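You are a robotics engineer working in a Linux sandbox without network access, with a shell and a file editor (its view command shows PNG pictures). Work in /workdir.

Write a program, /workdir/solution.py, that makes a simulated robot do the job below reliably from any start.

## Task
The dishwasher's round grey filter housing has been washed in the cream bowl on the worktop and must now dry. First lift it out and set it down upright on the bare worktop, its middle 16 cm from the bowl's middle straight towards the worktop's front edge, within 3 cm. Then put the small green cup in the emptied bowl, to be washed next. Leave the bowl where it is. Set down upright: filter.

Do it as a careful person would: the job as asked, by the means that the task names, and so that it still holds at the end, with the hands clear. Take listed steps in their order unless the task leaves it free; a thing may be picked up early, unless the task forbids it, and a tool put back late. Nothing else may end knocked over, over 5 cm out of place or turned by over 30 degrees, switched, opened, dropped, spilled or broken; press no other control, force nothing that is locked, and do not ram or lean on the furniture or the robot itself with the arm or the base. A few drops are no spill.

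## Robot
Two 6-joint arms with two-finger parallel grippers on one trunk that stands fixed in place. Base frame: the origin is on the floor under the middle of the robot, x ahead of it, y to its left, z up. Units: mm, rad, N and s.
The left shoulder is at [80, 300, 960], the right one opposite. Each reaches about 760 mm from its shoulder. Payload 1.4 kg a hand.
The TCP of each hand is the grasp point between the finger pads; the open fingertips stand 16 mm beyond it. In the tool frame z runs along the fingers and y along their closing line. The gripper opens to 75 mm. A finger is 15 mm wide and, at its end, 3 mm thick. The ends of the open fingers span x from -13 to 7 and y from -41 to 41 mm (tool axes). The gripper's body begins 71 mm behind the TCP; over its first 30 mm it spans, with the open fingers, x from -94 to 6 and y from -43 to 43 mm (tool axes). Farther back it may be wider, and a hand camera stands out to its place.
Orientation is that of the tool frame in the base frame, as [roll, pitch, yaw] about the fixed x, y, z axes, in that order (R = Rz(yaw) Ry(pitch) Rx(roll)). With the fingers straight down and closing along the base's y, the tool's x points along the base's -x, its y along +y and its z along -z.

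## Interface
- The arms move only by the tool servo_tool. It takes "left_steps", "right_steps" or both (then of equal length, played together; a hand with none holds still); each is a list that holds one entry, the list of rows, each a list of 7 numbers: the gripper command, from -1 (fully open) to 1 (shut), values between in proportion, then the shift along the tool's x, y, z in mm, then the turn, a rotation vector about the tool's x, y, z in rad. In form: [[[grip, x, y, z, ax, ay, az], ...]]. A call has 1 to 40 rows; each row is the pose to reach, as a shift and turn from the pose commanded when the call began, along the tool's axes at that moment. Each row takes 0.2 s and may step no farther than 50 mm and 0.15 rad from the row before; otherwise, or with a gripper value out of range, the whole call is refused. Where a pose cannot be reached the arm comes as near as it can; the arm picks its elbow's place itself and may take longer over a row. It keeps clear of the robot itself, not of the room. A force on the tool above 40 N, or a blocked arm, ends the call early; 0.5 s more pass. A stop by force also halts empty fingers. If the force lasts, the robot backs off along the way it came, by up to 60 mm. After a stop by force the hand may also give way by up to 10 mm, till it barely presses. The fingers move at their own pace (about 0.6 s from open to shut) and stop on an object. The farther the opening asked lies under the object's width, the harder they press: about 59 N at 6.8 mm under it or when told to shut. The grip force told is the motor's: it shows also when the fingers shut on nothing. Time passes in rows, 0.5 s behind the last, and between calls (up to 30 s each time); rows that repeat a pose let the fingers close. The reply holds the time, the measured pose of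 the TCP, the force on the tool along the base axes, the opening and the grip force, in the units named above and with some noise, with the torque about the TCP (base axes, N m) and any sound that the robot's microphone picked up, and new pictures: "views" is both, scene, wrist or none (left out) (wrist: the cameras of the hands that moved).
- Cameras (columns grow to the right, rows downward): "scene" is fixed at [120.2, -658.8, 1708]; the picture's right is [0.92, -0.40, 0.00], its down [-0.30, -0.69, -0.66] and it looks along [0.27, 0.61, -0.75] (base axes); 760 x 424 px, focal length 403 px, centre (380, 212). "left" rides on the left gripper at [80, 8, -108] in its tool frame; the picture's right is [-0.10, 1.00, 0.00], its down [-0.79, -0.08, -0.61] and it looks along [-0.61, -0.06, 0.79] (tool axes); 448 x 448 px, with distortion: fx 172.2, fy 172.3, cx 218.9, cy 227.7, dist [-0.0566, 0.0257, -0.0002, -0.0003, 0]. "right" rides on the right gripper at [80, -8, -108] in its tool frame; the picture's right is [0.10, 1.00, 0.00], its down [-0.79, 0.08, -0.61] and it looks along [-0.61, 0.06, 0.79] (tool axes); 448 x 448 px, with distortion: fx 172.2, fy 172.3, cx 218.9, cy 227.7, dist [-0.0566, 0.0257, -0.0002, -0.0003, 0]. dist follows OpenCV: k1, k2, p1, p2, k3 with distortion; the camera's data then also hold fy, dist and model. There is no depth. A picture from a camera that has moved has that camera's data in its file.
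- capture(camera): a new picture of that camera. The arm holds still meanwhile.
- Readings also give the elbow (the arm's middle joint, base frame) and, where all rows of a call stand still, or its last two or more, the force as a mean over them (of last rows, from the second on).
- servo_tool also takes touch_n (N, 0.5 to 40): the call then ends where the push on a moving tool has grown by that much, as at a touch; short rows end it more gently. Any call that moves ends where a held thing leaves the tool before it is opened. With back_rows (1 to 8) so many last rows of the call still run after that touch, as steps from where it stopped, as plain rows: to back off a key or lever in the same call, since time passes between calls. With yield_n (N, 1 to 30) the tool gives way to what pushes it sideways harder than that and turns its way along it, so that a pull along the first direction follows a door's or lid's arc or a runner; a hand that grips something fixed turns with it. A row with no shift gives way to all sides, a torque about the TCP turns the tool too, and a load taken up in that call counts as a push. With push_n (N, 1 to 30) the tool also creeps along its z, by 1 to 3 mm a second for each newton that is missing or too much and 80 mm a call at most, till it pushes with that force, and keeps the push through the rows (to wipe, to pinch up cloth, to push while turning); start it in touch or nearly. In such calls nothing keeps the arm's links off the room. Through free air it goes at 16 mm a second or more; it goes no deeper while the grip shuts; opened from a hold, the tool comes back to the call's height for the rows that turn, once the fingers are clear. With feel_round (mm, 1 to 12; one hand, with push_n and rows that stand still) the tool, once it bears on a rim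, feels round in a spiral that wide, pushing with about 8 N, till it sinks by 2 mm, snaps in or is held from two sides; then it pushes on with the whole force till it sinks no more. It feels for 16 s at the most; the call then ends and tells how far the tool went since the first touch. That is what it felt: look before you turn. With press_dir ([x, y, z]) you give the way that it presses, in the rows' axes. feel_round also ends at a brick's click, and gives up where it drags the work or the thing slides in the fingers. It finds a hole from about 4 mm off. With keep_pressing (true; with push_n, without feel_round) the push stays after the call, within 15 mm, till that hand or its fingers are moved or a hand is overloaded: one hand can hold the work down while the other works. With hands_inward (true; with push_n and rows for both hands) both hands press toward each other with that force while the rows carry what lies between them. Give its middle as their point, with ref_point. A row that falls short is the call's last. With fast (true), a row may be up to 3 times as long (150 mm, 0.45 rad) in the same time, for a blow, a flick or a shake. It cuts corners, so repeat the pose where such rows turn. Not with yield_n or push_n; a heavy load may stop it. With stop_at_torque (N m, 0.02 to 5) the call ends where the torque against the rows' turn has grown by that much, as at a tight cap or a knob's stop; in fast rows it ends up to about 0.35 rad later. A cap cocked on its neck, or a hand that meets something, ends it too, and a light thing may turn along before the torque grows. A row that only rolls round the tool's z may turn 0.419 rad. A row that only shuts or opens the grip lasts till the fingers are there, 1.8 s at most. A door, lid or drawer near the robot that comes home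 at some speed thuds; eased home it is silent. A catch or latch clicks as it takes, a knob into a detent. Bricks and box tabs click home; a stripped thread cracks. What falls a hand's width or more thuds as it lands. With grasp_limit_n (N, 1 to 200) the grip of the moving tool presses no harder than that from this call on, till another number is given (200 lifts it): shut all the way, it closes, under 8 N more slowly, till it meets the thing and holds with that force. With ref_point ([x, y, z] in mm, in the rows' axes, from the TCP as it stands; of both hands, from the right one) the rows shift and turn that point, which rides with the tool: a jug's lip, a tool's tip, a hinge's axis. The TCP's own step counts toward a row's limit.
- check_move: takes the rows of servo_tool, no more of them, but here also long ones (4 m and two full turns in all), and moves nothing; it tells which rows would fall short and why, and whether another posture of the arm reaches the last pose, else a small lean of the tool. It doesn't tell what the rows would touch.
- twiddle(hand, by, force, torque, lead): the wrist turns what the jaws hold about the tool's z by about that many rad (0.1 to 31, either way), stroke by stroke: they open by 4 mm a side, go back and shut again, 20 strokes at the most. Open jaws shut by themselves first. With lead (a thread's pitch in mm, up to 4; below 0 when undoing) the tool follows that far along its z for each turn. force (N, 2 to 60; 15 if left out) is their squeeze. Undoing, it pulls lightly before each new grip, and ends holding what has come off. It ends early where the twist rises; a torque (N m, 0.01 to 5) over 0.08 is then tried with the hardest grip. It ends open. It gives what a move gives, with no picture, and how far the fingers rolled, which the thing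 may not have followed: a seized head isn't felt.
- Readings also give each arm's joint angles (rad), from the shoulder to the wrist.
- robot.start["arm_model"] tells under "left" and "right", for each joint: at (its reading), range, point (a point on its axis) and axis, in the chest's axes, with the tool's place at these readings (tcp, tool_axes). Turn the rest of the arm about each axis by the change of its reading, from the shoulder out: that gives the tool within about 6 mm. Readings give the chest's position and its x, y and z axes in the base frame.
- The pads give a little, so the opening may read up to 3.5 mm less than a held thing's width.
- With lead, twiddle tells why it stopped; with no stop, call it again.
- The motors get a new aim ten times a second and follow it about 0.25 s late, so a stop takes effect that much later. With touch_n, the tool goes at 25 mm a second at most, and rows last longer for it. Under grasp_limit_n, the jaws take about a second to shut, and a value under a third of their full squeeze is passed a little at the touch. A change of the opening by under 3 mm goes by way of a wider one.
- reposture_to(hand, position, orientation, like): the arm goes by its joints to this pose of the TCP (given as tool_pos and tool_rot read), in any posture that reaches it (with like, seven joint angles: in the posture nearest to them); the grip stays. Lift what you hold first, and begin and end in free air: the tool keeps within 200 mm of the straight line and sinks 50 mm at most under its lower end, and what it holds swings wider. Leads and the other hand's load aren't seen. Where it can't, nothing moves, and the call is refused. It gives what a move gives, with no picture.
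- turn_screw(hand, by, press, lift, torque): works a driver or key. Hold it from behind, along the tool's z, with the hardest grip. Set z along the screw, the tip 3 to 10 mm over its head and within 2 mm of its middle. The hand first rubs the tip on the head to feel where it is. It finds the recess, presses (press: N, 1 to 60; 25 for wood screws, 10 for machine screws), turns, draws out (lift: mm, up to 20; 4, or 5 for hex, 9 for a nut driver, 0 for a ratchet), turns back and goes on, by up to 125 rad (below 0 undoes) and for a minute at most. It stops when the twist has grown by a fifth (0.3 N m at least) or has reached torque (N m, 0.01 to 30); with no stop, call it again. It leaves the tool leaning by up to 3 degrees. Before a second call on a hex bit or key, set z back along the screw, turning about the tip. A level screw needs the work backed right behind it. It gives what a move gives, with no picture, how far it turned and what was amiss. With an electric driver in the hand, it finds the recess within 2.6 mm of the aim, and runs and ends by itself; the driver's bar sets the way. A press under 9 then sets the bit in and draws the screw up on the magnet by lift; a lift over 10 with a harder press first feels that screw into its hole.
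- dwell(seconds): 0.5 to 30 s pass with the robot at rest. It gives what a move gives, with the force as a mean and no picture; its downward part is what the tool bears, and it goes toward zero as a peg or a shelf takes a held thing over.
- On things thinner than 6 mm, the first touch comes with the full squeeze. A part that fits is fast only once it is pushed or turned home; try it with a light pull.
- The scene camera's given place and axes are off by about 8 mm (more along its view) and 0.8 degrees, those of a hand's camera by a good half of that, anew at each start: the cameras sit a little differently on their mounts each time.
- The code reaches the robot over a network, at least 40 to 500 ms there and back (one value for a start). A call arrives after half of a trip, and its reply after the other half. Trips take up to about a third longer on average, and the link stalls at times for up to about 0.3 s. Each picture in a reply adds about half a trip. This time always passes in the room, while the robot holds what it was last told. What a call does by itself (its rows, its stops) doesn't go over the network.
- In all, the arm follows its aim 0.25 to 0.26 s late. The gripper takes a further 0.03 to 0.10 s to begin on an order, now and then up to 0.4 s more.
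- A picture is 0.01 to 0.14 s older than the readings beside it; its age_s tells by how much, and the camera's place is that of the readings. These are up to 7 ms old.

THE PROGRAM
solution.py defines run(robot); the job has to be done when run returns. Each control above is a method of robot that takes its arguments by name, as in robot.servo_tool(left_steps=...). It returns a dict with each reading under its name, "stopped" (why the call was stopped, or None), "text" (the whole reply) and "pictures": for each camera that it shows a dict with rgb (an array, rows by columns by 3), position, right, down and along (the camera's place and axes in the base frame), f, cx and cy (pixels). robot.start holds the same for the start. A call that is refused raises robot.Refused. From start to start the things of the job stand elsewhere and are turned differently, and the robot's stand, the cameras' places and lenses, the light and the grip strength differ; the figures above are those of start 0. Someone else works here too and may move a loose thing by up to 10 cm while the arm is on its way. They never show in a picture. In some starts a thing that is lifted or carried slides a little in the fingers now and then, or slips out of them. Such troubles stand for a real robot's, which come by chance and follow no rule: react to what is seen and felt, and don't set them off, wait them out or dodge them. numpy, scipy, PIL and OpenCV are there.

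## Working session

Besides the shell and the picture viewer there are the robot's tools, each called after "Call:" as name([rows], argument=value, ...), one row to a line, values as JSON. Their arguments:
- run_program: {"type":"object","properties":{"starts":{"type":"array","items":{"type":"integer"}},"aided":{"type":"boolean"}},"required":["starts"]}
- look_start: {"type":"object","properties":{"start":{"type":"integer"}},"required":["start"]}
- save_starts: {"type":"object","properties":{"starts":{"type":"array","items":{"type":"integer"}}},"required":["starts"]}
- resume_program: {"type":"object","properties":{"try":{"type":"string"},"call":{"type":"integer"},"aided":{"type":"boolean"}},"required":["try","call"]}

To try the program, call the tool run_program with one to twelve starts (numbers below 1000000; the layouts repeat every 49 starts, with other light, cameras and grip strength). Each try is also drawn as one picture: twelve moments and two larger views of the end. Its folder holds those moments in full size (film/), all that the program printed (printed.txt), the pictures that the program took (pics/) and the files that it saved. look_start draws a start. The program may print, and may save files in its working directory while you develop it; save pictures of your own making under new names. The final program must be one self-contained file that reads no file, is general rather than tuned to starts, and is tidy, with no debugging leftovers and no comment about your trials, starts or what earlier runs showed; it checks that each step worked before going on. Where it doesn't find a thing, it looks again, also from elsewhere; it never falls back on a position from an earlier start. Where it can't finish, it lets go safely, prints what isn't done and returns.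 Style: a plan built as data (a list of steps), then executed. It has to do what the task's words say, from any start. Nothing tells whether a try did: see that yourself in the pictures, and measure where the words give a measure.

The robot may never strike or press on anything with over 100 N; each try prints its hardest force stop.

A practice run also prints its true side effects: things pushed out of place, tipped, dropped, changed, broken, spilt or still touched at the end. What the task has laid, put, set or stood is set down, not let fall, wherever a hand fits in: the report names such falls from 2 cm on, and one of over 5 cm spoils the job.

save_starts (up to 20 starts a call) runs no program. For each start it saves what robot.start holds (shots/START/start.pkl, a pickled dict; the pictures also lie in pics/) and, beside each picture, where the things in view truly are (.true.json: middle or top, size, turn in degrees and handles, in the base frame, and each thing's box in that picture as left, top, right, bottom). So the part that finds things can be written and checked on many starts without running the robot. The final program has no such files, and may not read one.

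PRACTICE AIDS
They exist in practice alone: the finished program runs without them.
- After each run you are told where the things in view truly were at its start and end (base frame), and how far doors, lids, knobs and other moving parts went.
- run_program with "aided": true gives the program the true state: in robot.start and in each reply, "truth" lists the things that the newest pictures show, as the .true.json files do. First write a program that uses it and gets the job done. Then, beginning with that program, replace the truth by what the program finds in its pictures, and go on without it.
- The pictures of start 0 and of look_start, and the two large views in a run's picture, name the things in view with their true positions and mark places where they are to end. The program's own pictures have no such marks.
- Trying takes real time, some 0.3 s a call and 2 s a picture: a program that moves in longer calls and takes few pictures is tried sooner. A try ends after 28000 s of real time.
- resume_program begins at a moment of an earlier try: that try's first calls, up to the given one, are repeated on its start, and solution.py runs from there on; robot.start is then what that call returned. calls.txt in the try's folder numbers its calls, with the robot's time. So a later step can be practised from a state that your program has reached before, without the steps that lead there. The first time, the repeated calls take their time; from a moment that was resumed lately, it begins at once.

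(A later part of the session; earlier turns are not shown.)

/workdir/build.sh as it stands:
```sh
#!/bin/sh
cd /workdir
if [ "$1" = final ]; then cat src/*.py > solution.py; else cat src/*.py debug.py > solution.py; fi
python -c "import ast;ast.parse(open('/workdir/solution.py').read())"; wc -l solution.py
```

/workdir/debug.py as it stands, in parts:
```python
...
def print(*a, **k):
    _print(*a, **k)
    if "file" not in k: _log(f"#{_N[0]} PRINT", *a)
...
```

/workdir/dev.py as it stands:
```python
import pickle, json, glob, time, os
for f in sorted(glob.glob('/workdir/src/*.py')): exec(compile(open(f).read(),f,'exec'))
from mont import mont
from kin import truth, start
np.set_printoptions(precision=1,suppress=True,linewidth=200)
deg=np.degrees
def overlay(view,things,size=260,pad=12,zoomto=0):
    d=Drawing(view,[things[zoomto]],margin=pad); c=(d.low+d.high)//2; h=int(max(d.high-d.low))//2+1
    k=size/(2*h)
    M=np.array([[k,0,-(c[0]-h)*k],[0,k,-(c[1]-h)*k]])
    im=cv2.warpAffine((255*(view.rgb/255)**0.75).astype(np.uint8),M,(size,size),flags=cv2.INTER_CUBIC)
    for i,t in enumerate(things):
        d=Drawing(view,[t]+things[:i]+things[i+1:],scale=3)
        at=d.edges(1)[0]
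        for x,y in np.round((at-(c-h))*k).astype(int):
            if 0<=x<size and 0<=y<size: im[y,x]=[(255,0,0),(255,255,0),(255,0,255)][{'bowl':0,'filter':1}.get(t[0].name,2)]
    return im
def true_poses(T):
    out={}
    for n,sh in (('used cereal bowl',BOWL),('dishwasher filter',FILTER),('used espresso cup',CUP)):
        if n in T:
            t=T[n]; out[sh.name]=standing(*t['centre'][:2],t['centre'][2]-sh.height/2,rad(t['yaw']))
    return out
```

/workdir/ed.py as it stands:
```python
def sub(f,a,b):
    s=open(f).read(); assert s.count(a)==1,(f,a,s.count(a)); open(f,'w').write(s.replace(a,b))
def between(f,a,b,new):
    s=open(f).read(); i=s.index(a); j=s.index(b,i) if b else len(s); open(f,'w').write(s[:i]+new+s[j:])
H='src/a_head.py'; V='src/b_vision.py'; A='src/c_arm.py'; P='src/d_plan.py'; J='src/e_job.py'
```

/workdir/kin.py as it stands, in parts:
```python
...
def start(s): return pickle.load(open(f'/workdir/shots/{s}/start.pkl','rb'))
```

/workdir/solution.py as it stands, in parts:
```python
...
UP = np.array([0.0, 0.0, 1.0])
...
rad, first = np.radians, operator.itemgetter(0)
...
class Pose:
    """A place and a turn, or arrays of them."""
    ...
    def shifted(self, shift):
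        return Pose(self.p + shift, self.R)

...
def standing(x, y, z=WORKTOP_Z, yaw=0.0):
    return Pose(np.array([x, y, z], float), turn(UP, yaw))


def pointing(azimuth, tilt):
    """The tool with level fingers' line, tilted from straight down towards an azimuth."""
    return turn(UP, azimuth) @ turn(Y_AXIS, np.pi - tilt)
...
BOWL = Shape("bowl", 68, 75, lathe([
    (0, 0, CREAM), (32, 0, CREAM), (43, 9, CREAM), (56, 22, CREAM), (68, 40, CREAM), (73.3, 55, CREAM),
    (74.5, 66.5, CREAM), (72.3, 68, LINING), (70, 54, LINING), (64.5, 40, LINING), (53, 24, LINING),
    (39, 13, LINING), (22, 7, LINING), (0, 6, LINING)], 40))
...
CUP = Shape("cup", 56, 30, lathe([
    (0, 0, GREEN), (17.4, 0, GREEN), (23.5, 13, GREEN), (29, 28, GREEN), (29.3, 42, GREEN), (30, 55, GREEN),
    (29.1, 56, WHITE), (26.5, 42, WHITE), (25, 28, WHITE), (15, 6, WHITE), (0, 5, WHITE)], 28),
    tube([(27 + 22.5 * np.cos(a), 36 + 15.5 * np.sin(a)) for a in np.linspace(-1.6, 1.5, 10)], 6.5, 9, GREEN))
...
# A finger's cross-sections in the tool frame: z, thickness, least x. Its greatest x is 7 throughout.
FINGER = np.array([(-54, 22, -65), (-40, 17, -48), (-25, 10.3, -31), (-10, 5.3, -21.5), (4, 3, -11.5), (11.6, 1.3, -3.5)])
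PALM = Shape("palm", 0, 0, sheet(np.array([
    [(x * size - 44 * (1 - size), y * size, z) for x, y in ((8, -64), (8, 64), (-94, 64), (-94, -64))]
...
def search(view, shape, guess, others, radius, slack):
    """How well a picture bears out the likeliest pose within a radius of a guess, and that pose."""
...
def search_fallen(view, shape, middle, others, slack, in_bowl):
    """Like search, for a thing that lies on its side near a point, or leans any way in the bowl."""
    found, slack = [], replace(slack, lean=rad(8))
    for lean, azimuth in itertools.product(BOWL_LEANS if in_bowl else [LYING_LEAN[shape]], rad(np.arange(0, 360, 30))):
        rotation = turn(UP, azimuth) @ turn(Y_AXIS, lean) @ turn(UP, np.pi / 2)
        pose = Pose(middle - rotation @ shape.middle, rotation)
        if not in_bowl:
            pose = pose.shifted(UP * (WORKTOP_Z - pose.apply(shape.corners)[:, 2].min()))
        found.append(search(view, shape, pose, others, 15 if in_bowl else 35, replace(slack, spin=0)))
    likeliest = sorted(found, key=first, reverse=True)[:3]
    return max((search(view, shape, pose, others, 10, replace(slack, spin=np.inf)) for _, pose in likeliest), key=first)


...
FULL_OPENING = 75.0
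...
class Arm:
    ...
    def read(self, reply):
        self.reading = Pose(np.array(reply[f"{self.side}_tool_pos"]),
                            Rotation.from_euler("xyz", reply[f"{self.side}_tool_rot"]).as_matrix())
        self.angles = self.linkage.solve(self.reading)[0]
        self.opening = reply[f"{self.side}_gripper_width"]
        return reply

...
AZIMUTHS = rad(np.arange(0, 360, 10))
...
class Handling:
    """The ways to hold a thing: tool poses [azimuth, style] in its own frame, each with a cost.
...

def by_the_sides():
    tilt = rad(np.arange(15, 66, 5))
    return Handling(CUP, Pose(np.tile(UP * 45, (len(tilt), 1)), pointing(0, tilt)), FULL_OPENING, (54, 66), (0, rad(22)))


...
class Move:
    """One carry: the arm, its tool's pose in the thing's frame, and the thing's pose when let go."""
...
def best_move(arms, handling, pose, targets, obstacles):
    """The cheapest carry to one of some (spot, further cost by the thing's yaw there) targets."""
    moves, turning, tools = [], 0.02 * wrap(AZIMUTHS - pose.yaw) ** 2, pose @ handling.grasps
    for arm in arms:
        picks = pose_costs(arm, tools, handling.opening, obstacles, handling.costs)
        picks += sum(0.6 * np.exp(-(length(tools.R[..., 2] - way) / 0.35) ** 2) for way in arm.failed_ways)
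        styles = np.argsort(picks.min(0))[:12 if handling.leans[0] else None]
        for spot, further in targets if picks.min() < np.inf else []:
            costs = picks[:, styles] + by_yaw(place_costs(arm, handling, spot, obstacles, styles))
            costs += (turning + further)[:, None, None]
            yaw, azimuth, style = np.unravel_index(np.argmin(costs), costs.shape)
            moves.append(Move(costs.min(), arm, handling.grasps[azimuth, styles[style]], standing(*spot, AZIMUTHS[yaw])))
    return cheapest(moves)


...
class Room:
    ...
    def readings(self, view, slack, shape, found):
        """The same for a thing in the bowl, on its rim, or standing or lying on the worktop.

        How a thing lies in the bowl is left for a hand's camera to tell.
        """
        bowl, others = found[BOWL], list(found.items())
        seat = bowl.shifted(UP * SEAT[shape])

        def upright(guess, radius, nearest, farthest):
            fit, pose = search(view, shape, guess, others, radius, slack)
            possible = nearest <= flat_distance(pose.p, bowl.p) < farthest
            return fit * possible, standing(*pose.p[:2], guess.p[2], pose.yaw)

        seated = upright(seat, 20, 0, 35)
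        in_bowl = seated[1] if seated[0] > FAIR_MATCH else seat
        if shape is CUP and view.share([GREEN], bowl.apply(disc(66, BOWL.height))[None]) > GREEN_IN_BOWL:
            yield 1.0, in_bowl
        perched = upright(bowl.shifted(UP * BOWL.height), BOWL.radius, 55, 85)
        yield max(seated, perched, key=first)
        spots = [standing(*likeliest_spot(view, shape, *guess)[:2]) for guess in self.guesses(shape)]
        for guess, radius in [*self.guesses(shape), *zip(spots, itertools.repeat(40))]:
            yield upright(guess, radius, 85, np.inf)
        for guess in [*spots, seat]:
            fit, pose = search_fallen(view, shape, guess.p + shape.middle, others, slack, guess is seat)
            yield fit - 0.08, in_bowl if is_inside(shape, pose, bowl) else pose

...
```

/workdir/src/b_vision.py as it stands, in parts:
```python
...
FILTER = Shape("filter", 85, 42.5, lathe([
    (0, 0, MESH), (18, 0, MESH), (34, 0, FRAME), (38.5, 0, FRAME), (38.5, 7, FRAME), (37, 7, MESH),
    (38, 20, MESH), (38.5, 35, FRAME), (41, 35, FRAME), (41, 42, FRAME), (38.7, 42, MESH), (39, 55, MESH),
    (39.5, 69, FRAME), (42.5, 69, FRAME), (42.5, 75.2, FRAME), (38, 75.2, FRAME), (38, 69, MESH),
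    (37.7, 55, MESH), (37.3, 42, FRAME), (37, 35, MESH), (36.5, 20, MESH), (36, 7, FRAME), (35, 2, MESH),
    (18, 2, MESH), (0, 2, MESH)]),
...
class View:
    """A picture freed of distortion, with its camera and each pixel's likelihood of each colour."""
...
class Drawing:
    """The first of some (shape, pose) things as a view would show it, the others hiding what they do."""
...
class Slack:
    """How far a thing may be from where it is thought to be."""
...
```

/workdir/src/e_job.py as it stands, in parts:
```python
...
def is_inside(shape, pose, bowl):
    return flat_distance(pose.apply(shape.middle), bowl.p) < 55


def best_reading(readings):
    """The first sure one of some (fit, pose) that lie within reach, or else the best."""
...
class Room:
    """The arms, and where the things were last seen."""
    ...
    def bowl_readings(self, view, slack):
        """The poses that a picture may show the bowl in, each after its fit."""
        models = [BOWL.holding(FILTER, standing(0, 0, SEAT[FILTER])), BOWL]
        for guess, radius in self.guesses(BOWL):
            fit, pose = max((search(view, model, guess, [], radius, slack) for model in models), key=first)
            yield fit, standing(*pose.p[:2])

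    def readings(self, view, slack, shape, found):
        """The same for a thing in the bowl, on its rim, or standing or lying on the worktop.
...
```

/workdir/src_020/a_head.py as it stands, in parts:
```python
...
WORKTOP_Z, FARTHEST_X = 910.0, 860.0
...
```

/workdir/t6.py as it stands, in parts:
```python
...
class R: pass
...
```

```bash
cd /workdir; cat > e8.py <<'EOF'
from ed import *
sub(J,'''        perched = upright(bowl.shifted(UP * BOWL.height), BOWL.radius, 55, 85)
        yield max(seated, perched, key=first)
''','''        perched = upright(bowl.shifted(UP * BOWL.height), BOWL.radius, 55, 85) if shape in self.dropped else seated
        yield perched if perched[0] > seated[0] + 0.12 else seated
''')
sub(V,'''FINGER = np.array([(-54, 22, -65), (-40, 17, -48), (-25, 10.3, -31), (-10, 5.3, -21.5), (4, 3, -11.5), (11.6, 1.3, -3.5)])''',
'''FINGER = np.array([(-54, 22, -65), (-40, 17, -48), (-25, 10.3, -31), (-10, 5.3, -21.5), (4, 3, -11.5),
                   (11.6, 1.3, -3.5)])''')
sub(P,'''    return Handling(CUP, Pose(np.tile(UP * 45, (len(tilt), 1)), pointing(0, tilt)), FULL_OPENING, (54, 66), (0, rad(22)))
''','''    styles = Pose(np.tile(UP * 45, (len(tilt), 1)), pointing(0, tilt))
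    return Handling(CUP, styles, FULL_OPENING, (54, 66), (0, rad(22)))
''')
sub(P,'''def by_the_sides():
''','''def by_the_sides():
    """For the standing cup: the fingers close across it, just under its rim."""
''')
sub(P,'''            moves.append(Move(costs.min(), arm, handling.grasps[azimuth, styles[style]], standing(*spot, AZIMUTHS[yaw])))
''','''            grasp = handling.grasps[azimuth, styles[style]]
            moves.append(Move(costs.min(), arm, grasp, standing(*spot, AZIMUTHS[yaw])))
''')
sub(V,'''    return max((search(view, shape, pose, others, 10, replace(slack, spin=np.inf)) for _, pose in likeliest), key=first)''',
'''    slack = replace(slack, spin=np.inf)
    return max((search(view, shape, pose, others, 10, slack) for _, pose in likeliest), key=first)''')
EOF
python e8.py; ./build.sh final; awk 'length>120{print FILENAME": "FNR": "length}' src/*.py; grep -n -B3 -A1 '^# -----' solution.py | grep -v '^--' | cut -c1-90; sed -n '/^def is_inside/,/def sight(/p' solution.py
```

```text
1324 solution.py
18-rad, first = np.radians, operator.itemgetter(0)
19-
20-
21:# ---------------------------------------------------------------- geometry
22-
122-def pointing(azimuth, tilt):
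123-    """The tool with level fingers' line, tilted from straight down towards an azimuth
124-    return turn(UP, azimuth) @ turn(Y_AXIS, np.pi - tilt)
125:# ---------------------------------------------------------------- shapes
126-
214-    return Shape("fingers", 0, 0, *sides)
215-
216-
217:# ---------------------------------------------------------------- pictures
218-
564-    return max((search(view, shape, pose, others, 10, slack) for _, pose in likeliest)
565-
566-
567:# ---------------------------------------------------------------- arms
568-
757-        self.way, self.sag = np.sign(self.aim - self.angles), np.zeros(6)
758-
759-
760:# ---------------------------------------------------------------- choosing grasps and
761-
936-    arm.follow([arm.angles - lift, goal - lift], pace)
937-
938-
939:# ---------------------------------------------------------------- keeping track of th
940-
1105-                yield spot
1106-
1107-
1108:# ---------------------------------------------------------------- carrying one thing
1109-
1271-            self.arm.withdraw(self.arm.tool, APPROACH)
1272-
1273-
1274:# ---------------------------------------------------------------- the plan
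1275-
def is_inside(shape, pose, bowl):
    return flat_distance(pose.apply(shape.middle), bowl.p) < 55


def best_reading(readings):
    """The first sure one of some (fit, pose) that lie within reach, or else the best."""
    best = (0.0, None)
    for fit, pose in readings:
        if fit > best[0] and pose.p[0] < FARTHEST_X:
            best = (fit, pose)
        if best[0] > SURE_MATCH:
            break
    return best


class Room:
    """The arms, and where the things were last seen."""

    def __init__(self, robot):
        self.robot = robot
        self.arms = [Arm(robot, side) for side in ("left", "right")]
        self.poses, self.dropped = {}, set()
        self.overview = None

    def others(self, *shapes):
        return [(shape, pose) for shape, pose in self.poses.items() if shape not in shapes]

    def in_bowl(self, shape):
        return shape is not BOWL and is_inside(shape, self.poses[shape], self.poses[BOWL])

    def rest(self, arm, swing=REST_SWING):
        pose = arm.rest_pose(swing)
        goal = arm.linkage.solve(pose)[0]
        if self.poses and np.abs(goal - arm.angles).max() > 0.05:
            travel(arm, goal, HAND_POINTS, self.others(), 35, 40)
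        arm.reposture(pose)

    def views(self):
        """Pictures of the worktop from ever other places, each with how far off its camera may be."""
        for swing in (REST_SWING, 0, -REST_SWING / 2):
            for arm in self.arms:
                self.rest(arm, swing)
            self.overview = View(self.robot.capture(camera="scene")["pictures"]["scene"])
            yield self.overview, Slack(40, 5, rad(1), np.inf)
            for arm in self.arms if swing <= 0 else []:
                yield arm.view(), Slack(60, 20, rad(4), np.inf)

    def guesses(self, shape):
        """Where to look on the worktop, and how far around: near where a thing was, and then all over."""
        if shape in self.poses:
            yield standing(*self.poses[shape].p[:2]), 130
        yield WORK_AREA, WORK_RADIUS

    def bowl_readings(self, view, slack):
        """The poses that a picture may show the bowl in, each after its fit."""
        models = [BOWL.holding(FILTER, standing(0, 0, SEAT[FILTER])), BOWL]
        for guess, radius in self.guesses(BOWL):
            fit, pose = max((search(view, model, guess, [], radius, slack) for model in models), key=first)
            yield fit, standing(*pose.p[:2])

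    def readings(self, view, slack, shape, found):
        """The same for a thing in the bowl, on its rim, or standing or lying on the worktop.

        How a thing lies in the bowl is left for a hand's camera to tell.
        """
        bowl, others = found[BOWL], list(found.items())
        seat = bowl.shifted(UP * SEAT[shape])

        def upright(guess, radius, nearest, farthest):
            fit, pose = search(view, shape, guess, others, radius, slack)
            possible = nearest <= flat_distance(pose.p, bowl.p) < farthest
            return fit * possible, standing(*pose.p[:2], guess.p[2], pose.yaw)

        seated = upright(seat, 20, 0, 35)
        in_bowl = seated[1] if seated[0] > FAIR_MATCH else seat
        if shape is CUP and view.share([GREEN], bowl.apply(disc(66, BOWL.height))[None]) > GREEN_IN_BOWL:
            yield 1.0, in_bowl
        perched = upright(bowl.shifted(UP * BOWL.height), BOWL.radius, 55, 85) if shape in self.dropped else seated
        yield perched if perched[0] > seated[0] + 0.12 else seated
        spots = [standing(*likeliest_spot(view, shape, *guess)[:2]) for guess in self.guesses(shape)]
        for guess, radius in [*self.guesses(shape), *zip(spots, itertools.repeat(40))]:
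            yield upright(guess, radius, 85, np.inf)
        for guess in [*spots, seat]:
            fit, pose = search_fallen(view, shape, guess.p + shape.middle, others, slack, guess is seat)
            yield fit - 0.08, in_bowl if is_inside(shape, pose, bowl) else pose

    def survey(self):
        """Draw the hands back and find all the things anew."""
        found = {}
        for view, slack in self.views():
            for shape in (BOWL, FILTER, CUP):
                if shape not in found and (shape is BOWL or BOWL in found):
                    fit, pose = best_reading(self.bowl_readings(view, slack) if shape is BOWL
                                             else self.readings(view, slack, shape, found))
                    if fit > LEAST_FIT[shape]:
                        found[shape] = pose
            if len(found) == 3:
                break
        else:
            raise Setback("not found: " + ", ".join(s.name for s in (BOWL, FILTER, CUP) if s not in found))
        self.poses = found
        for arm in self.arms:
            self.rest(arm)

    def sight(self, arm, shape, view, doubt, held=()):
```

```bash
cd /workdir; cat > e9.py <<'EOF'
from ed import *
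sub(V,'# ---------------------------------------------------------------- shapes','\n\n# ---------------------------------------------------------------- shapes')
sub(J,'''        def upright(guess, radius, nearest, farthest):
            fit,''','''        def upright(guess, radius, nearest, farthest):
            """Standing at a guess's height; it counts only between two distances from the bowl's middle."""
            fit,''')
EOF
python e9.py; cat > t17.py <<'EOF'
from t6 import *
def one(s):
    r=R(); r.start=start(s); room=Room(r); v=View(r.start['pictures']['scene']); sl=Slack(40,5,rad(1),np.inf)
    fit,b=best_reading(room.bowl_readings(v,sl)); rs=list(room.readings(v,sl,FILTER,{BOWL:b}))
    j=max([(f,p.p[:2].astype(int).tolist()) for f,p in rs if not is_inside(FILTER,p,b) and p.p[0]<FARTHEST_X]+[(0,[])])
    d=Drawing(v,[(BOWL,b)],margin=25); pic=r.start['pictures']['scene']; mask=np.zeros(pic['rgb'].shape[:2],np.uint8); mask[d.low[1]:d.high[1],d.low[0]:d.high[0]]=1
    v2=View({**pic,'rgb':cv2.inpaint(pic['rgb'].copy(),mask,3,cv2.INPAINT_TELEA)}); jb=best_reading(room.bowl_readings(v2,sl))
    return (round(j[0],2),round(max(f for f,p in rs if is_inside(FILTER,p,b)),2),j[1],s),(round(jb[0],2),round(fit,2),jb[1] and jb[1].p[:2].astype(int).tolist(),s)
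if __name__=='__main__':
    with Pool(2) as P: res=P.map(one,[*range(40),*range(49,89)])
    for k in (0,1): print(sorted((r[k] for r in res),key=first,reverse=True)[:7])
EOF
export OMP_NUM_THREADS=1 OPENBLAS_NUM_THREADS=1; timeout 575 python t17.py
```

```text
[(np.float64(0.48), 0.84, [261, 280], 16), (np.float64(0.37), np.float64(0.89), [247, 330], 72), (np.float64(0.32), np.float64(0.76), [169, -217], 27), (0.26, np.float64(0.94), [140, -3], 59), (0.24, np.float64(0.91), [210, 163], 75), (0.22, np.float64(0.67), [171, 26], 79), (0.19, np.float64(0.73), [176, 122], 28)]
[(0.51, 1.0, [670, -360], 39), (0.5, 0.89, [551, -546], 78), (0.48, 0.9, [506, -510], 62), (0.42, 0.94, [725, -496], 55), (0.42, 0.93, [664, -355], 88), (0.4, 0.98, [684, -454], 32), (0.4, 0.84, [674, -547], 59)]
```

```bash
cd /workdir && ./build.sh final && wc -l solution.py && python -c "import ast;ast.parse(open('solution.py').read())" && sed -n 1,420p solution.py
```

```text
1327 solution.py
1327 solution.py
"""Lift the dishwasher filter out of the bowl, stand it on the worktop, put the green cup in the bowl.

Things are found by fitting models of their shapes to the pictures: roughly in the scene camera,
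then finely in the camera of the hand that takes them. All lengths are mm, all angles rad.
"""
import contextlib
import itertools
import operator
from dataclasses import dataclass, replace

import cv2
import numpy as np
from scipy.spatial.transform import Rotation

WORKTOP_Z, FARTHEST_X = 910.0, 860.0
UP = np.array([0.0, 0.0, 1.0])
X_AXIS, Y_AXIS = np.eye(3)[:2]
rad, first = np.radians, operator.itemgetter(0)


# ---------------------------------------------------------------- geometry

def turn(axis, angle):
    k = np.cross(np.eye(3), np.asarray(axis)[..., None, :])
    angle = np.asarray(angle)[..., None, None]
    return np.eye(3) + np.sin(angle) * k + (1 - np.cos(angle)) * k @ k


def turned(rotation, vector):
    return (rotation @ vector[..., None])[..., 0]


def undone(rotation):
    return np.swapaxes(rotation, -1, -2)


def from_rotvec(vector):
    return Rotation.from_rotvec(vector).as_matrix()


def to_rotvec(matrix):
    return Rotation.from_matrix(matrix).as_rotvec()


def length(vector):
    return np.linalg.norm(vector, axis=-1)


def unit(vector):
    return vector / (length(vector)[..., None] + 1e-12)


def wrap(angle, period=2 * np.pi):
    return (angle + period / 2) % period - period / 2


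def angle_about(axis, a, b):
    """The turn about an axis that takes direction a to direction b."""
    return np.arctan2(np.cross(a, b) @ axis, (a * b).sum(-1) - (a @ axis) * (b @ axis))


def flat_distance(a, b):
    return length((a - b)[..., :2])


def least_turn(a, b):
    """The smallest rotation that takes direction a to direction b."""
    normal = np.cross(a, b)
    return turn(unit(normal), np.arctan2(length(normal), a @ b))


def combinations(*ranges):
    """One flat array for each range, together running through all their combinations."""
    return [grid.ravel() for grid in np.meshgrid(*ranges, indexing="ij")]


@dataclass(frozen=True)
class Pose:
    """A place and a turn, or arrays of them."""
    p: np.ndarray
    R: np.ndarray

    def __matmul__(self, other):
        return Pose(self.p + turned(self.R, other.p), self.R @ other.R)

    def __getitem__(self, index):
        return Pose(self.p[index], self.R[index])

    def inverse(self):
        return Pose(-turned(undone(self.R), self.p), undone(self.R))

    def apply(self, points):
        return points @ undone(self.R) + (self.p if points.ndim == 1 else self.p[..., None, :])

    def shifted(self, shift):
        return Pose(self.p + shift, self.R)

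    def backed(self, distance):
        return self.shifted(-distance * self.R[..., 2])

    def spun(self, angle):
        return Pose(self.p, self.R @ turn(UP, angle))

    @property
    def yaw(self):
        return np.arctan2(self.R[..., 1, 0], self.R[..., 0, 0])

    @property
    def lean(self):
        return np.arccos(np.clip(self.R[..., 2, 2], -1, 1))


def is_near(a, b, distance, angle):
    change = a.inverse() @ b
    return length(change.p) < distance and length(to_rotvec(change.R)) < angle


def standing(x, y, z=WORKTOP_Z, yaw=0.0):
    return Pose(np.array([x, y, z], float), turn(UP, yaw))


def pointing(azimuth, tilt):
    """The tool with level fingers' line, tilted from straight down towards an azimuth."""
    return turn(UP, azimuth) @ turn(Y_AXIS, np.pi - tilt)


# ---------------------------------------------------------------- shapes

WOOD, CREAM, MESH, FRAME, GREEN, WHITE, DARK, OTHER, LINING = range(9)


def sheet(grid, colours):
    """Quads between the rings of a grid [ring, point, xyz], one colour for each band."""
    after = np.roll(grid, -1, axis=1)
    quads = np.stack([grid[:-1], after[:-1], after[1:], grid[1:]], axis=2)
    return quads.reshape(-1, 4, 3), np.repeat(colours, grid.shape[1])


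def lathe(profile, sides=32):
    """A round body from (radius, height, colour of the next band), outside going up."""
    radius, height, colour = np.array(profile, float).T
    around = np.arange(sides) * 2 * np.pi / sides
    radius = radius[:, None] * (1 + (np.pi / sides) ** 2 / 3)
    grid = np.stack(np.broadcast_arrays(radius * np.cos(around), radius * np.sin(around), height[:, None]), -1)
    return sheet(grid, colour[:-1].astype(int))


def tube(path, thickness, width, colour, sides=8):
    """A handle along a path of (x, z) points."""
    path = np.array([[x, 0, z] for x, z in path], float)
    across = np.cross(Y_AXIS, unit(np.gradient(path, axis=0)))
    around = np.arange(sides) * 2 * np.pi / sides
    grid = (path[:, None] + thickness / 2 * np.cos(around)[:, None] * across[:, None]
            + width / 2 * np.sin(around)[:, None] * Y_AXIS)
    return sheet(grid, [colour] * (len(path) - 1))


class Shape:
    """A thing's surface. Its origin is under its middle, its x axis points along its handle."""

    def __init__(self, name, height, radius, *parts, period=2 * np.pi):
        self.name, self.height, self.radius, self.period = name, height, radius, period
        self.quads = np.concatenate([quads for quads, _ in parts])
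        self.colours = np.concatenate([colours for _, colours in parts])
        self.centres = self.quads.mean(1)
        self.normals = unit(np.cross(self.quads[:, 2] - self.quads[:, 0], self.quads[:, 3] - self.quads[:, 1]))
        self.corners = np.unique(self.quads.reshape(-1, 3).round(1), axis=0)
        self.middle = UP * height / 2

    def holding(self, shape, pose):
        """This shape with another one fixed in it."""
        return Shape(self.name, self.height, self.radius, (self.quads, self.colours),
                     (pose.apply(shape.quads), shape.colours))


BAR_HEIGHT, BAR_RADIUS = 81.0, 4.0

BOWL = Shape("bowl", 68, 75, lathe([
    (0, 0, CREAM), (32, 0, CREAM), (43, 9, CREAM), (56, 22, CREAM), (68, 40, CREAM), (73.3, 55, CREAM),
    (74.5, 66.5, CREAM), (72.3, 68, LINING), (70, 54, LINING), (64.5, 40, LINING), (53, 24, LINING),
    (39, 13, LINING), (22, 7, LINING), (0, 6, LINING)], 40))
FILTER = Shape("filter", 85, 42.5, lathe([
    (0, 0, MESH), (18, 0, MESH), (34, 0, FRAME), (38.5, 0, FRAME), (38.5, 7, FRAME), (37, 7, MESH),
    (38, 20, MESH), (38.5, 35, FRAME), (41, 35, FRAME), (41, 42, FRAME), (38.7, 42, MESH), (39, 55, MESH),
    (39.5, 69, FRAME), (42.5, 69, FRAME), (42.5, 75.2, FRAME), (38, 75.2, FRAME), (38, 69, MESH),
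    (37.7, 55, MESH), (37.3, 42, FRAME), (37, 35, MESH), (36.5, 20, MESH), (36, 7, FRAME), (35, 2, MESH),
    (18, 2, MESH), (0, 2, MESH)]),
    tube([(-39.5, 74), (-38.5, 79), *[(x, BAR_HEIGHT) for x in np.linspace(-34.5, 34.5, 7)], (38.5, 79), (39.5, 74)],
         2 * BAR_RADIUS, 2 * BAR_RADIUS, FRAME), period=np.pi)
CUP = Shape("cup", 56, 30, lathe([
    (0, 0, GREEN), (17.4, 0, GREEN), (23.5, 13, GREEN), (29, 28, GREEN), (29.3, 42, GREEN), (30, 55, GREEN),
    (29.1, 56, WHITE), (26.5, 42, WHITE), (25, 28, WHITE), (15, 6, WHITE), (0, 5, WHITE)], 28),
    tube([(27 + 22.5 * np.cos(a), 36 + 15.5 * np.sin(a)) for a in np.linspace(-1.6, 1.5, 10)], 6.5, 9, GREEN))

MAIN_COLOURS = {FILTER: [MESH, FRAME], CUP: [GREEN]}
SEAT = {FILTER: 14.0, CUP: 7.0}  # how high each stands in the bowl
LYING_LEAN = {FILTER: rad(88), CUP: rad(67)}
BOWL_LEANS = rad([20, 45, 70, 90])

# A finger's cross-sections in the tool frame: z, thickness, least x. Its greatest x is 7 throughout.
FINGER = np.array([(-54, 22, -65), (-40, 17, -48), (-25, 10.3, -31), (-10, 5.3, -21.5), (4, 3, -11.5),
                   (11.6, 1.3, -3.5)])
PALM = Shape("palm", 0, 0, sheet(np.array([
    [(x * size - 44 * (1 - size), y * size, z) for x, y in ((8, -64), (8, 64), (-94, 64), (-94, -64))]
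    for z, size in ((-110, 1), (-80, 1), (-52, 1), (-52, 0.5), (-52, 0))]), [DARK] * 4))


def fingers(opening):
    sides = []
    for side in (1, -1):
        inner = opening / 2 - 0.7
        rings = [[(7, inner, z), (7, opening / 2 + thick, z), (back, opening / 2 + min(thick, 3), z),
                  (back, inner, z)][::side] for z, thick, back in FINGER]
        rings.append([np.mean(rings[-1], axis=0)] * 4)
        sides.append(sheet(np.array(rings) * (1, side, 1), [DARK] * len(FINGER)))
    return Shape("fingers", 0, 0, *sides)


# ---------------------------------------------------------------- pictures

# Each colour's shades as (share, mean, spread) of warmth, tint and log brightness, less those of the wood.
COLOUR_MODELS = {
    WOOD: [(1.0, (0.0, 0.0, 0.0), (0.055, 0.022, 0.3)), (0.3, (0.06, -0.02, -0.8), (0.08, 0.04, 0.45))],
    CREAM: [(0.4, (-0.19, -0.02, 0.35), (0.055, 0.03, 0.45)), (0.15, (-0.09, -0.09, -0.6), (0.08, 0.04, 0.55)),
            (0.15, (-0.075, -0.025, 0.35), (0.035, 0.015, 0.25))],
    MESH: [(0.3, (-0.33, 0.04, 0.25), (0.07, 0.022, 0.4))],
    FRAME: [(0.3, (-0.36, 0.04, -0.45), (0.06, 0.03, 0.45))],
    GREEN: [(0.8, (-0.2, -0.95, -0.6), (0.16, 0.33, 0.7))],
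    WHITE: [(0.08, (-0.25, 0.02, 0.4), (0.05, 0.025, 0.5))],
    DARK: [(0.5, (-0.29, 0.04, -1.9), (0.11, 0.08, 0.45))],
    OTHER: [(0.3, (0.0, 0.1, 0.0), (0.6, 0.4, 1.0))],
}


class View:
    """A picture freed of distortion, with its camera and each pixel's likelihood of each colour."""

    def __init__(self, picture, correction=standing(0, 0, 0)):
        self.K = np.array([[picture["f"], 0, picture["cx"]], [0, picture.get("fy", picture["f"]), picture["cy"]],
                           [0, 0, 1]])
        axes = from_rotvec(to_rotvec(np.array([picture[k] for k in ("right", "down", "along")]).T))
        self.camera = correction @ Pose(np.array(picture["position"]), axes)
        rgb = np.ascontiguousarray(picture["rgb"])
        if picture.get("dist") is not None:
            rgb = cv2.undistort(rgb, self.K, np.array(picture["dist"], float))
        self.rgb = rgb.astype(np.float32)
        self.size = np.array(rgb.shape[1::-1])
        self.colour = self._classify()

    def project(self, points):
        local = (np.asarray(points, float) - self.camera.p) @ self.camera.R
        pixels = local[..., :2] / np.maximum(local[..., 2:], 1.0) * self.K.diagonal()[:2] + self.K[:2, 2]
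        return pixels, local[..., 2]

    def shows(self, points, margin=0):
        pixels, depth = self.project(points)
        return (depth > 30) & np.all((pixels >= margin) & (pixels <= self.size - 1 - margin), axis=-1)

    def ray(self, pixels):
        plane = (np.asarray(pixels, float) - self.K[:2, 2]) / self.K.diagonal()[:2]
        return np.concatenate([plane, np.ones_like(plane[..., :1])], -1) @ self.camera.R.T

    def at_height(self, pixel, z):
        ray = self.ray(pixel)
        return self.camera.p + ray * (z - self.camera.p[2]) / min(ray[2], -1e-3)

    def share(self, colours, points):
        """How much of each row of points [row, point, xyz] shows some colours."""
        return (sample(self.colour[..., colours].sum(-1), self.project(points)[0]) * self.shows(points)).mean(-1)

    def _classify(self):
        log = np.log(cv2.GaussianBlur(self.rgb, (0, 0), 0.6) + 6)
        red, green, blue = cv2.split(log)
        features = np.dstack([(red - blue) / 2, (red + blue) / 2 - green, green])
        worktop = np.array(list(itertools.product(range(400, 900, 10), range(-400, 600, 10), [WORKTOP_Z])))
        pixels = np.unique(self.project(worktop[self.shows(worktop)])[0].astype(int), axis=0)
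        samples = features[pixels[:, 1], pixels[:, 0]]
        samples = samples[(samples[:, 0] > 0.13) & (samples[:, 1] > -0.2)]
        features -= np.median(samples, axis=0) if len(samples) > 50 else (0.3, -0.05, 4.6)
        likely = np.zeros(features.shape[:2] + (len(COLOUR_MODELS),), np.float32)
        for colour, models in COLOUR_MODELS.items():
            for share, mean, spread in models:
                gap = (((features - np.float32(mean)) / np.float32(spread)) ** 2).sum(-1)
                likely[..., colour] += share / np.prod(spread) * (1 + gap / 12) ** -7.5
        return likely / likely.sum(-1, keepdims=True)


def sample(image, pixels):
    """Values of an image of up to four channels at real-valued places [n, m, 2]."""
    return cv2.remap(image, pixels.astype(np.float32), None, cv2.INTER_LINEAR, borderMode=cv2.BORDER_REPLICATE)


# How far a pixel of each colour (columns) speaks for a surface of each colour (rows; WOOD is the background).
EVIDENCE = np.float32([
    [1.0, 0.0, 0.0, 0.0, 0.0, 0.3, 0.0, 0.5],
    [0.0, 1.0, 0.0, 0.0, 0.0, 0.4, 0.0, 0.0],
    [0.0, 0.0, 1.0, 0.8, 0.0, 0.4, 0.0, 0.0],
    [0.0, 0.0, 0.8, 1.0, 0.0, 0.3, 0.3, 0.0],
    [0.0, 0.0, 0.0, 0.0, 1.0, 0.0, 0.4, 0.0],
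    [0.0, 0.9, 0.9, 0.7, 0.0, 1.0, 0.4, 0.0],
    [0.0, 0.0, 0.0, 0.5, 0.0, 0.0, 1.0, 0.0],
    [0.0, 0.0, 0.0, 0.0, 0.0, 0.0, 0.0, 1.0],
    [0.0, 1.0, 0.0, 0.0, 0.0, 0.4, 0.1, 0.0],
])


SURE_MATCH, CLEAR_MATCH, FAIR_MATCH, WEAK_MATCH = 0.75, 0.6, 0.4, 0.3


class Drawing:
    """The first of some (shape, pose) things as a view would show it, the others hiding what they do."""

    def __init__(self, view, things, scale=1, margin=3):
        self.view, self.scale = view, scale
        corners, ranges, colours, own = [], [], [], []
        for number, (shape, pose) in enumerate(things):
            sight = pose.apply(shape.centres) - view.camera.p
            pixels, depth = view.project(pose.apply(shape.quads))
            facing = (((shape.normals @ pose.R.T) * sight).sum(1) < 0) & (depth.min(1) > 15)
            corners.append(pixels[facing])
            ranges.append(np.linalg.norm(sight[facing], axis=1))
            colours.append(shape.colours[facing])
            own.append(np.full(facing.sum(), number == 0))
        outline = corners[0].reshape(-1, 2) if len(corners[0]) else np.zeros((1, 2))
        self.low = np.clip(np.floor(outline.min(0)) - margin, 0, view.size - 2).astype(int)
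        self.high = np.clip(np.ceil(outline.max(0)) + margin + 1, self.low + 2, view.size).astype(int)
        order = np.argsort(-np.concatenate(ranges))
        self.range, self.colour, self.own = (np.concatenate([[blank], np.concatenate(column)[order]])
                                             for blank, column in ((0.0, ranges), (WOOD, colours), (False, own)))
        corners = np.clip((np.concatenate(corners)[order] - self.low) * scale, -2000, 4000)
        self.quad = np.zeros(((self.high - self.low) * scale)[::-1], np.uint16)
        for number, quad in enumerate(np.round(corners * 16).astype(np.int32), 1):
            cv2.fillConvexPoly(self.quad, quad, number, cv2.LINE_8, 4)

    def own_pixels(self):
        """For each pixel of the thing: its colour as drawn, and each colour's likelihood in the picture."""
        quad = self.quad[::self.scale, ::self.scale]
        seen, mask = self.view.colour[self.low[1]:self.high[1], self.low[0]:self.high[0]], self.own[quad]
        return self.colour[quad[mask]], seen[mask]

    def agreement(self):
        """How many of the thing's pixels have its colours in the picture, less a share of those that are wood."""
        drawn, seen = self.own_pixels()
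        return (seen * (EVIDENCE[drawn] - 0.3 * EVIDENCE[WOOD])).sum()

    def presence(self, colours):
        """The share of what is drawn in some colours that has them in the picture."""
        drawn, seen = self.own_pixels()
        wanted = np.isin(drawn, colours)
        return seen[wanted][:, colours].sum() / max(wanted.sum(), 1)

    def quads_at(self, pixels):
        columns, rows = np.clip(np.round((pixels - self.low) * self.scale), 0, self.quad.shape[::-1] - np.ones(2)).T
        return self.quad[rows.astype(int), columns.astype(int)]

    def edges(self, spacing=3):
        """Points on the thing's own colour borders: pixel, outward normal, quads inside and outside."""
        colours = np.where(self.own, self.colour, -1)[self.quad]
        found = [np.zeros((0, 4))]
        for colour in np.unique(self.colour[self.own]):
            contours, _ = cv2.findContours((colours == colour).astype(np.uint8), cv2.RETR_LIST, cv2.CHAIN_APPROX_NONE)
            for contour in (c[:, 0].astype(float) for c in contours if len(c) > 12 * self.scale):
                along = unit(np.roll(contour, -2 * self.scale, 0) - np.roll(contour, 2 * self.scale, 0))
                found.append(np.c_[contour, -along[:, 1], along[:, 0]][::spacing * self.scale])
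        at, normal = np.hsplit(np.concatenate(found), 2)
        at = at / self.scale + self.low
        inner, outer = self.quads_at(at), self.quads_at(at + 1.6 * normal / self.scale)
        keep = (self.colour[inner] != self.colour[outer]) & (inner > outer)
        return at[keep], normal[keep], inner[keep], outer[keep]


def colour_borders(view, lines, steps, inside, outside):
    """Where along each line the inside's colour gives way to the outside's, and how clearly."""
    seen = np.dstack([sample(view.colour[..., k:k + 4], lines) for k in (0, 4)])
    lead = np.einsum("nmk,nk->nm", seen, EVIDENCE[inside] - EVIDENCE[outside])
    span = max(3, len(steps) // 4)
    total = np.cumsum(np.pad(lead, ((0, 0), (span + 1, span)), mode="edge"), axis=1)
    before = (total[:, span:-span - 1] - total[:, :-2 * span - 1]) / span
    after = (total[:, 2 * span + 1:] - total[:, span + 1:-span]) / span
    best = np.argmax((before - after) * (1 - 0.3 * (steps / steps[-1]) ** 2), axis=1)
    rows = np.arange(len(best))
    return steps[best], np.clip(2 * np.minimum(before[rows, best], -after[rows, best]), 0, 1)


def sharp_borders(view, lines, steps):
    """Where along each line the picture changes fastest, and how clearly."""
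    seen = sample(view.rgb, lines)
    change = np.linalg.norm(seen[:, 4:] - seen[:, :-4], axis=2) / np.sqrt(seen.mean((1, 2)) + 20)[:, None]
    steps = steps[2:-2]
    best = np.argmax(change * (1 - 0.5 * (steps / steps[-1]) ** 2), axis=1).clip(1, len(steps) - 2)
    left, peak, right = (change[np.arange(len(best)), best + k] for k in (-1, 0, 1))
    fraction = np.clip((right - left) / (2 * np.maximum(2 * peak - left - right, 1e-6)), -0.5, 0.5)
    clear = np.clip(peak / 3, 0, 1) * (peak >= np.maximum(left, right))
    return steps[best] + fraction * (steps[1] - steps[0]), clear


@dataclass(frozen=True)
class Slack:
    """How far a thing may be from where it is thought to be."""
    aside: float
    height: float
    lean: float
    spin: float = 0.0


def align(view, shape, pose, others, prior, slack, reaches=(8, 6, 4, 3, 3, 3)):
    """Move and tip a pose till its drawing's borders lie on the picture's.

    A reach is how many pixels a round searches; the short ones go by sharpness instead of colour.
    """
    stiffness = np.diag(1 / np.array([slack.aside, slack.aside, slack.height, slack.lean, slack.lean]) ** 2)
    for reach in reaches:
        drawing = Drawing(view, [(shape, pose)] + others, scale=1 if reach > 6 else 3)
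        at, normal, inner, outer = drawing.edges()
        if len(at) < 12:
            break
        steps = np.arange(-reach, reach + 0.1, 0.5)
        lines = at[:, None] + steps[:, None] * normal[:, None]
        if reach > 3:
            offset, weight = colour_borders(view, lines, steps, drawing.colour[inner], drawing.colour[outer])
```

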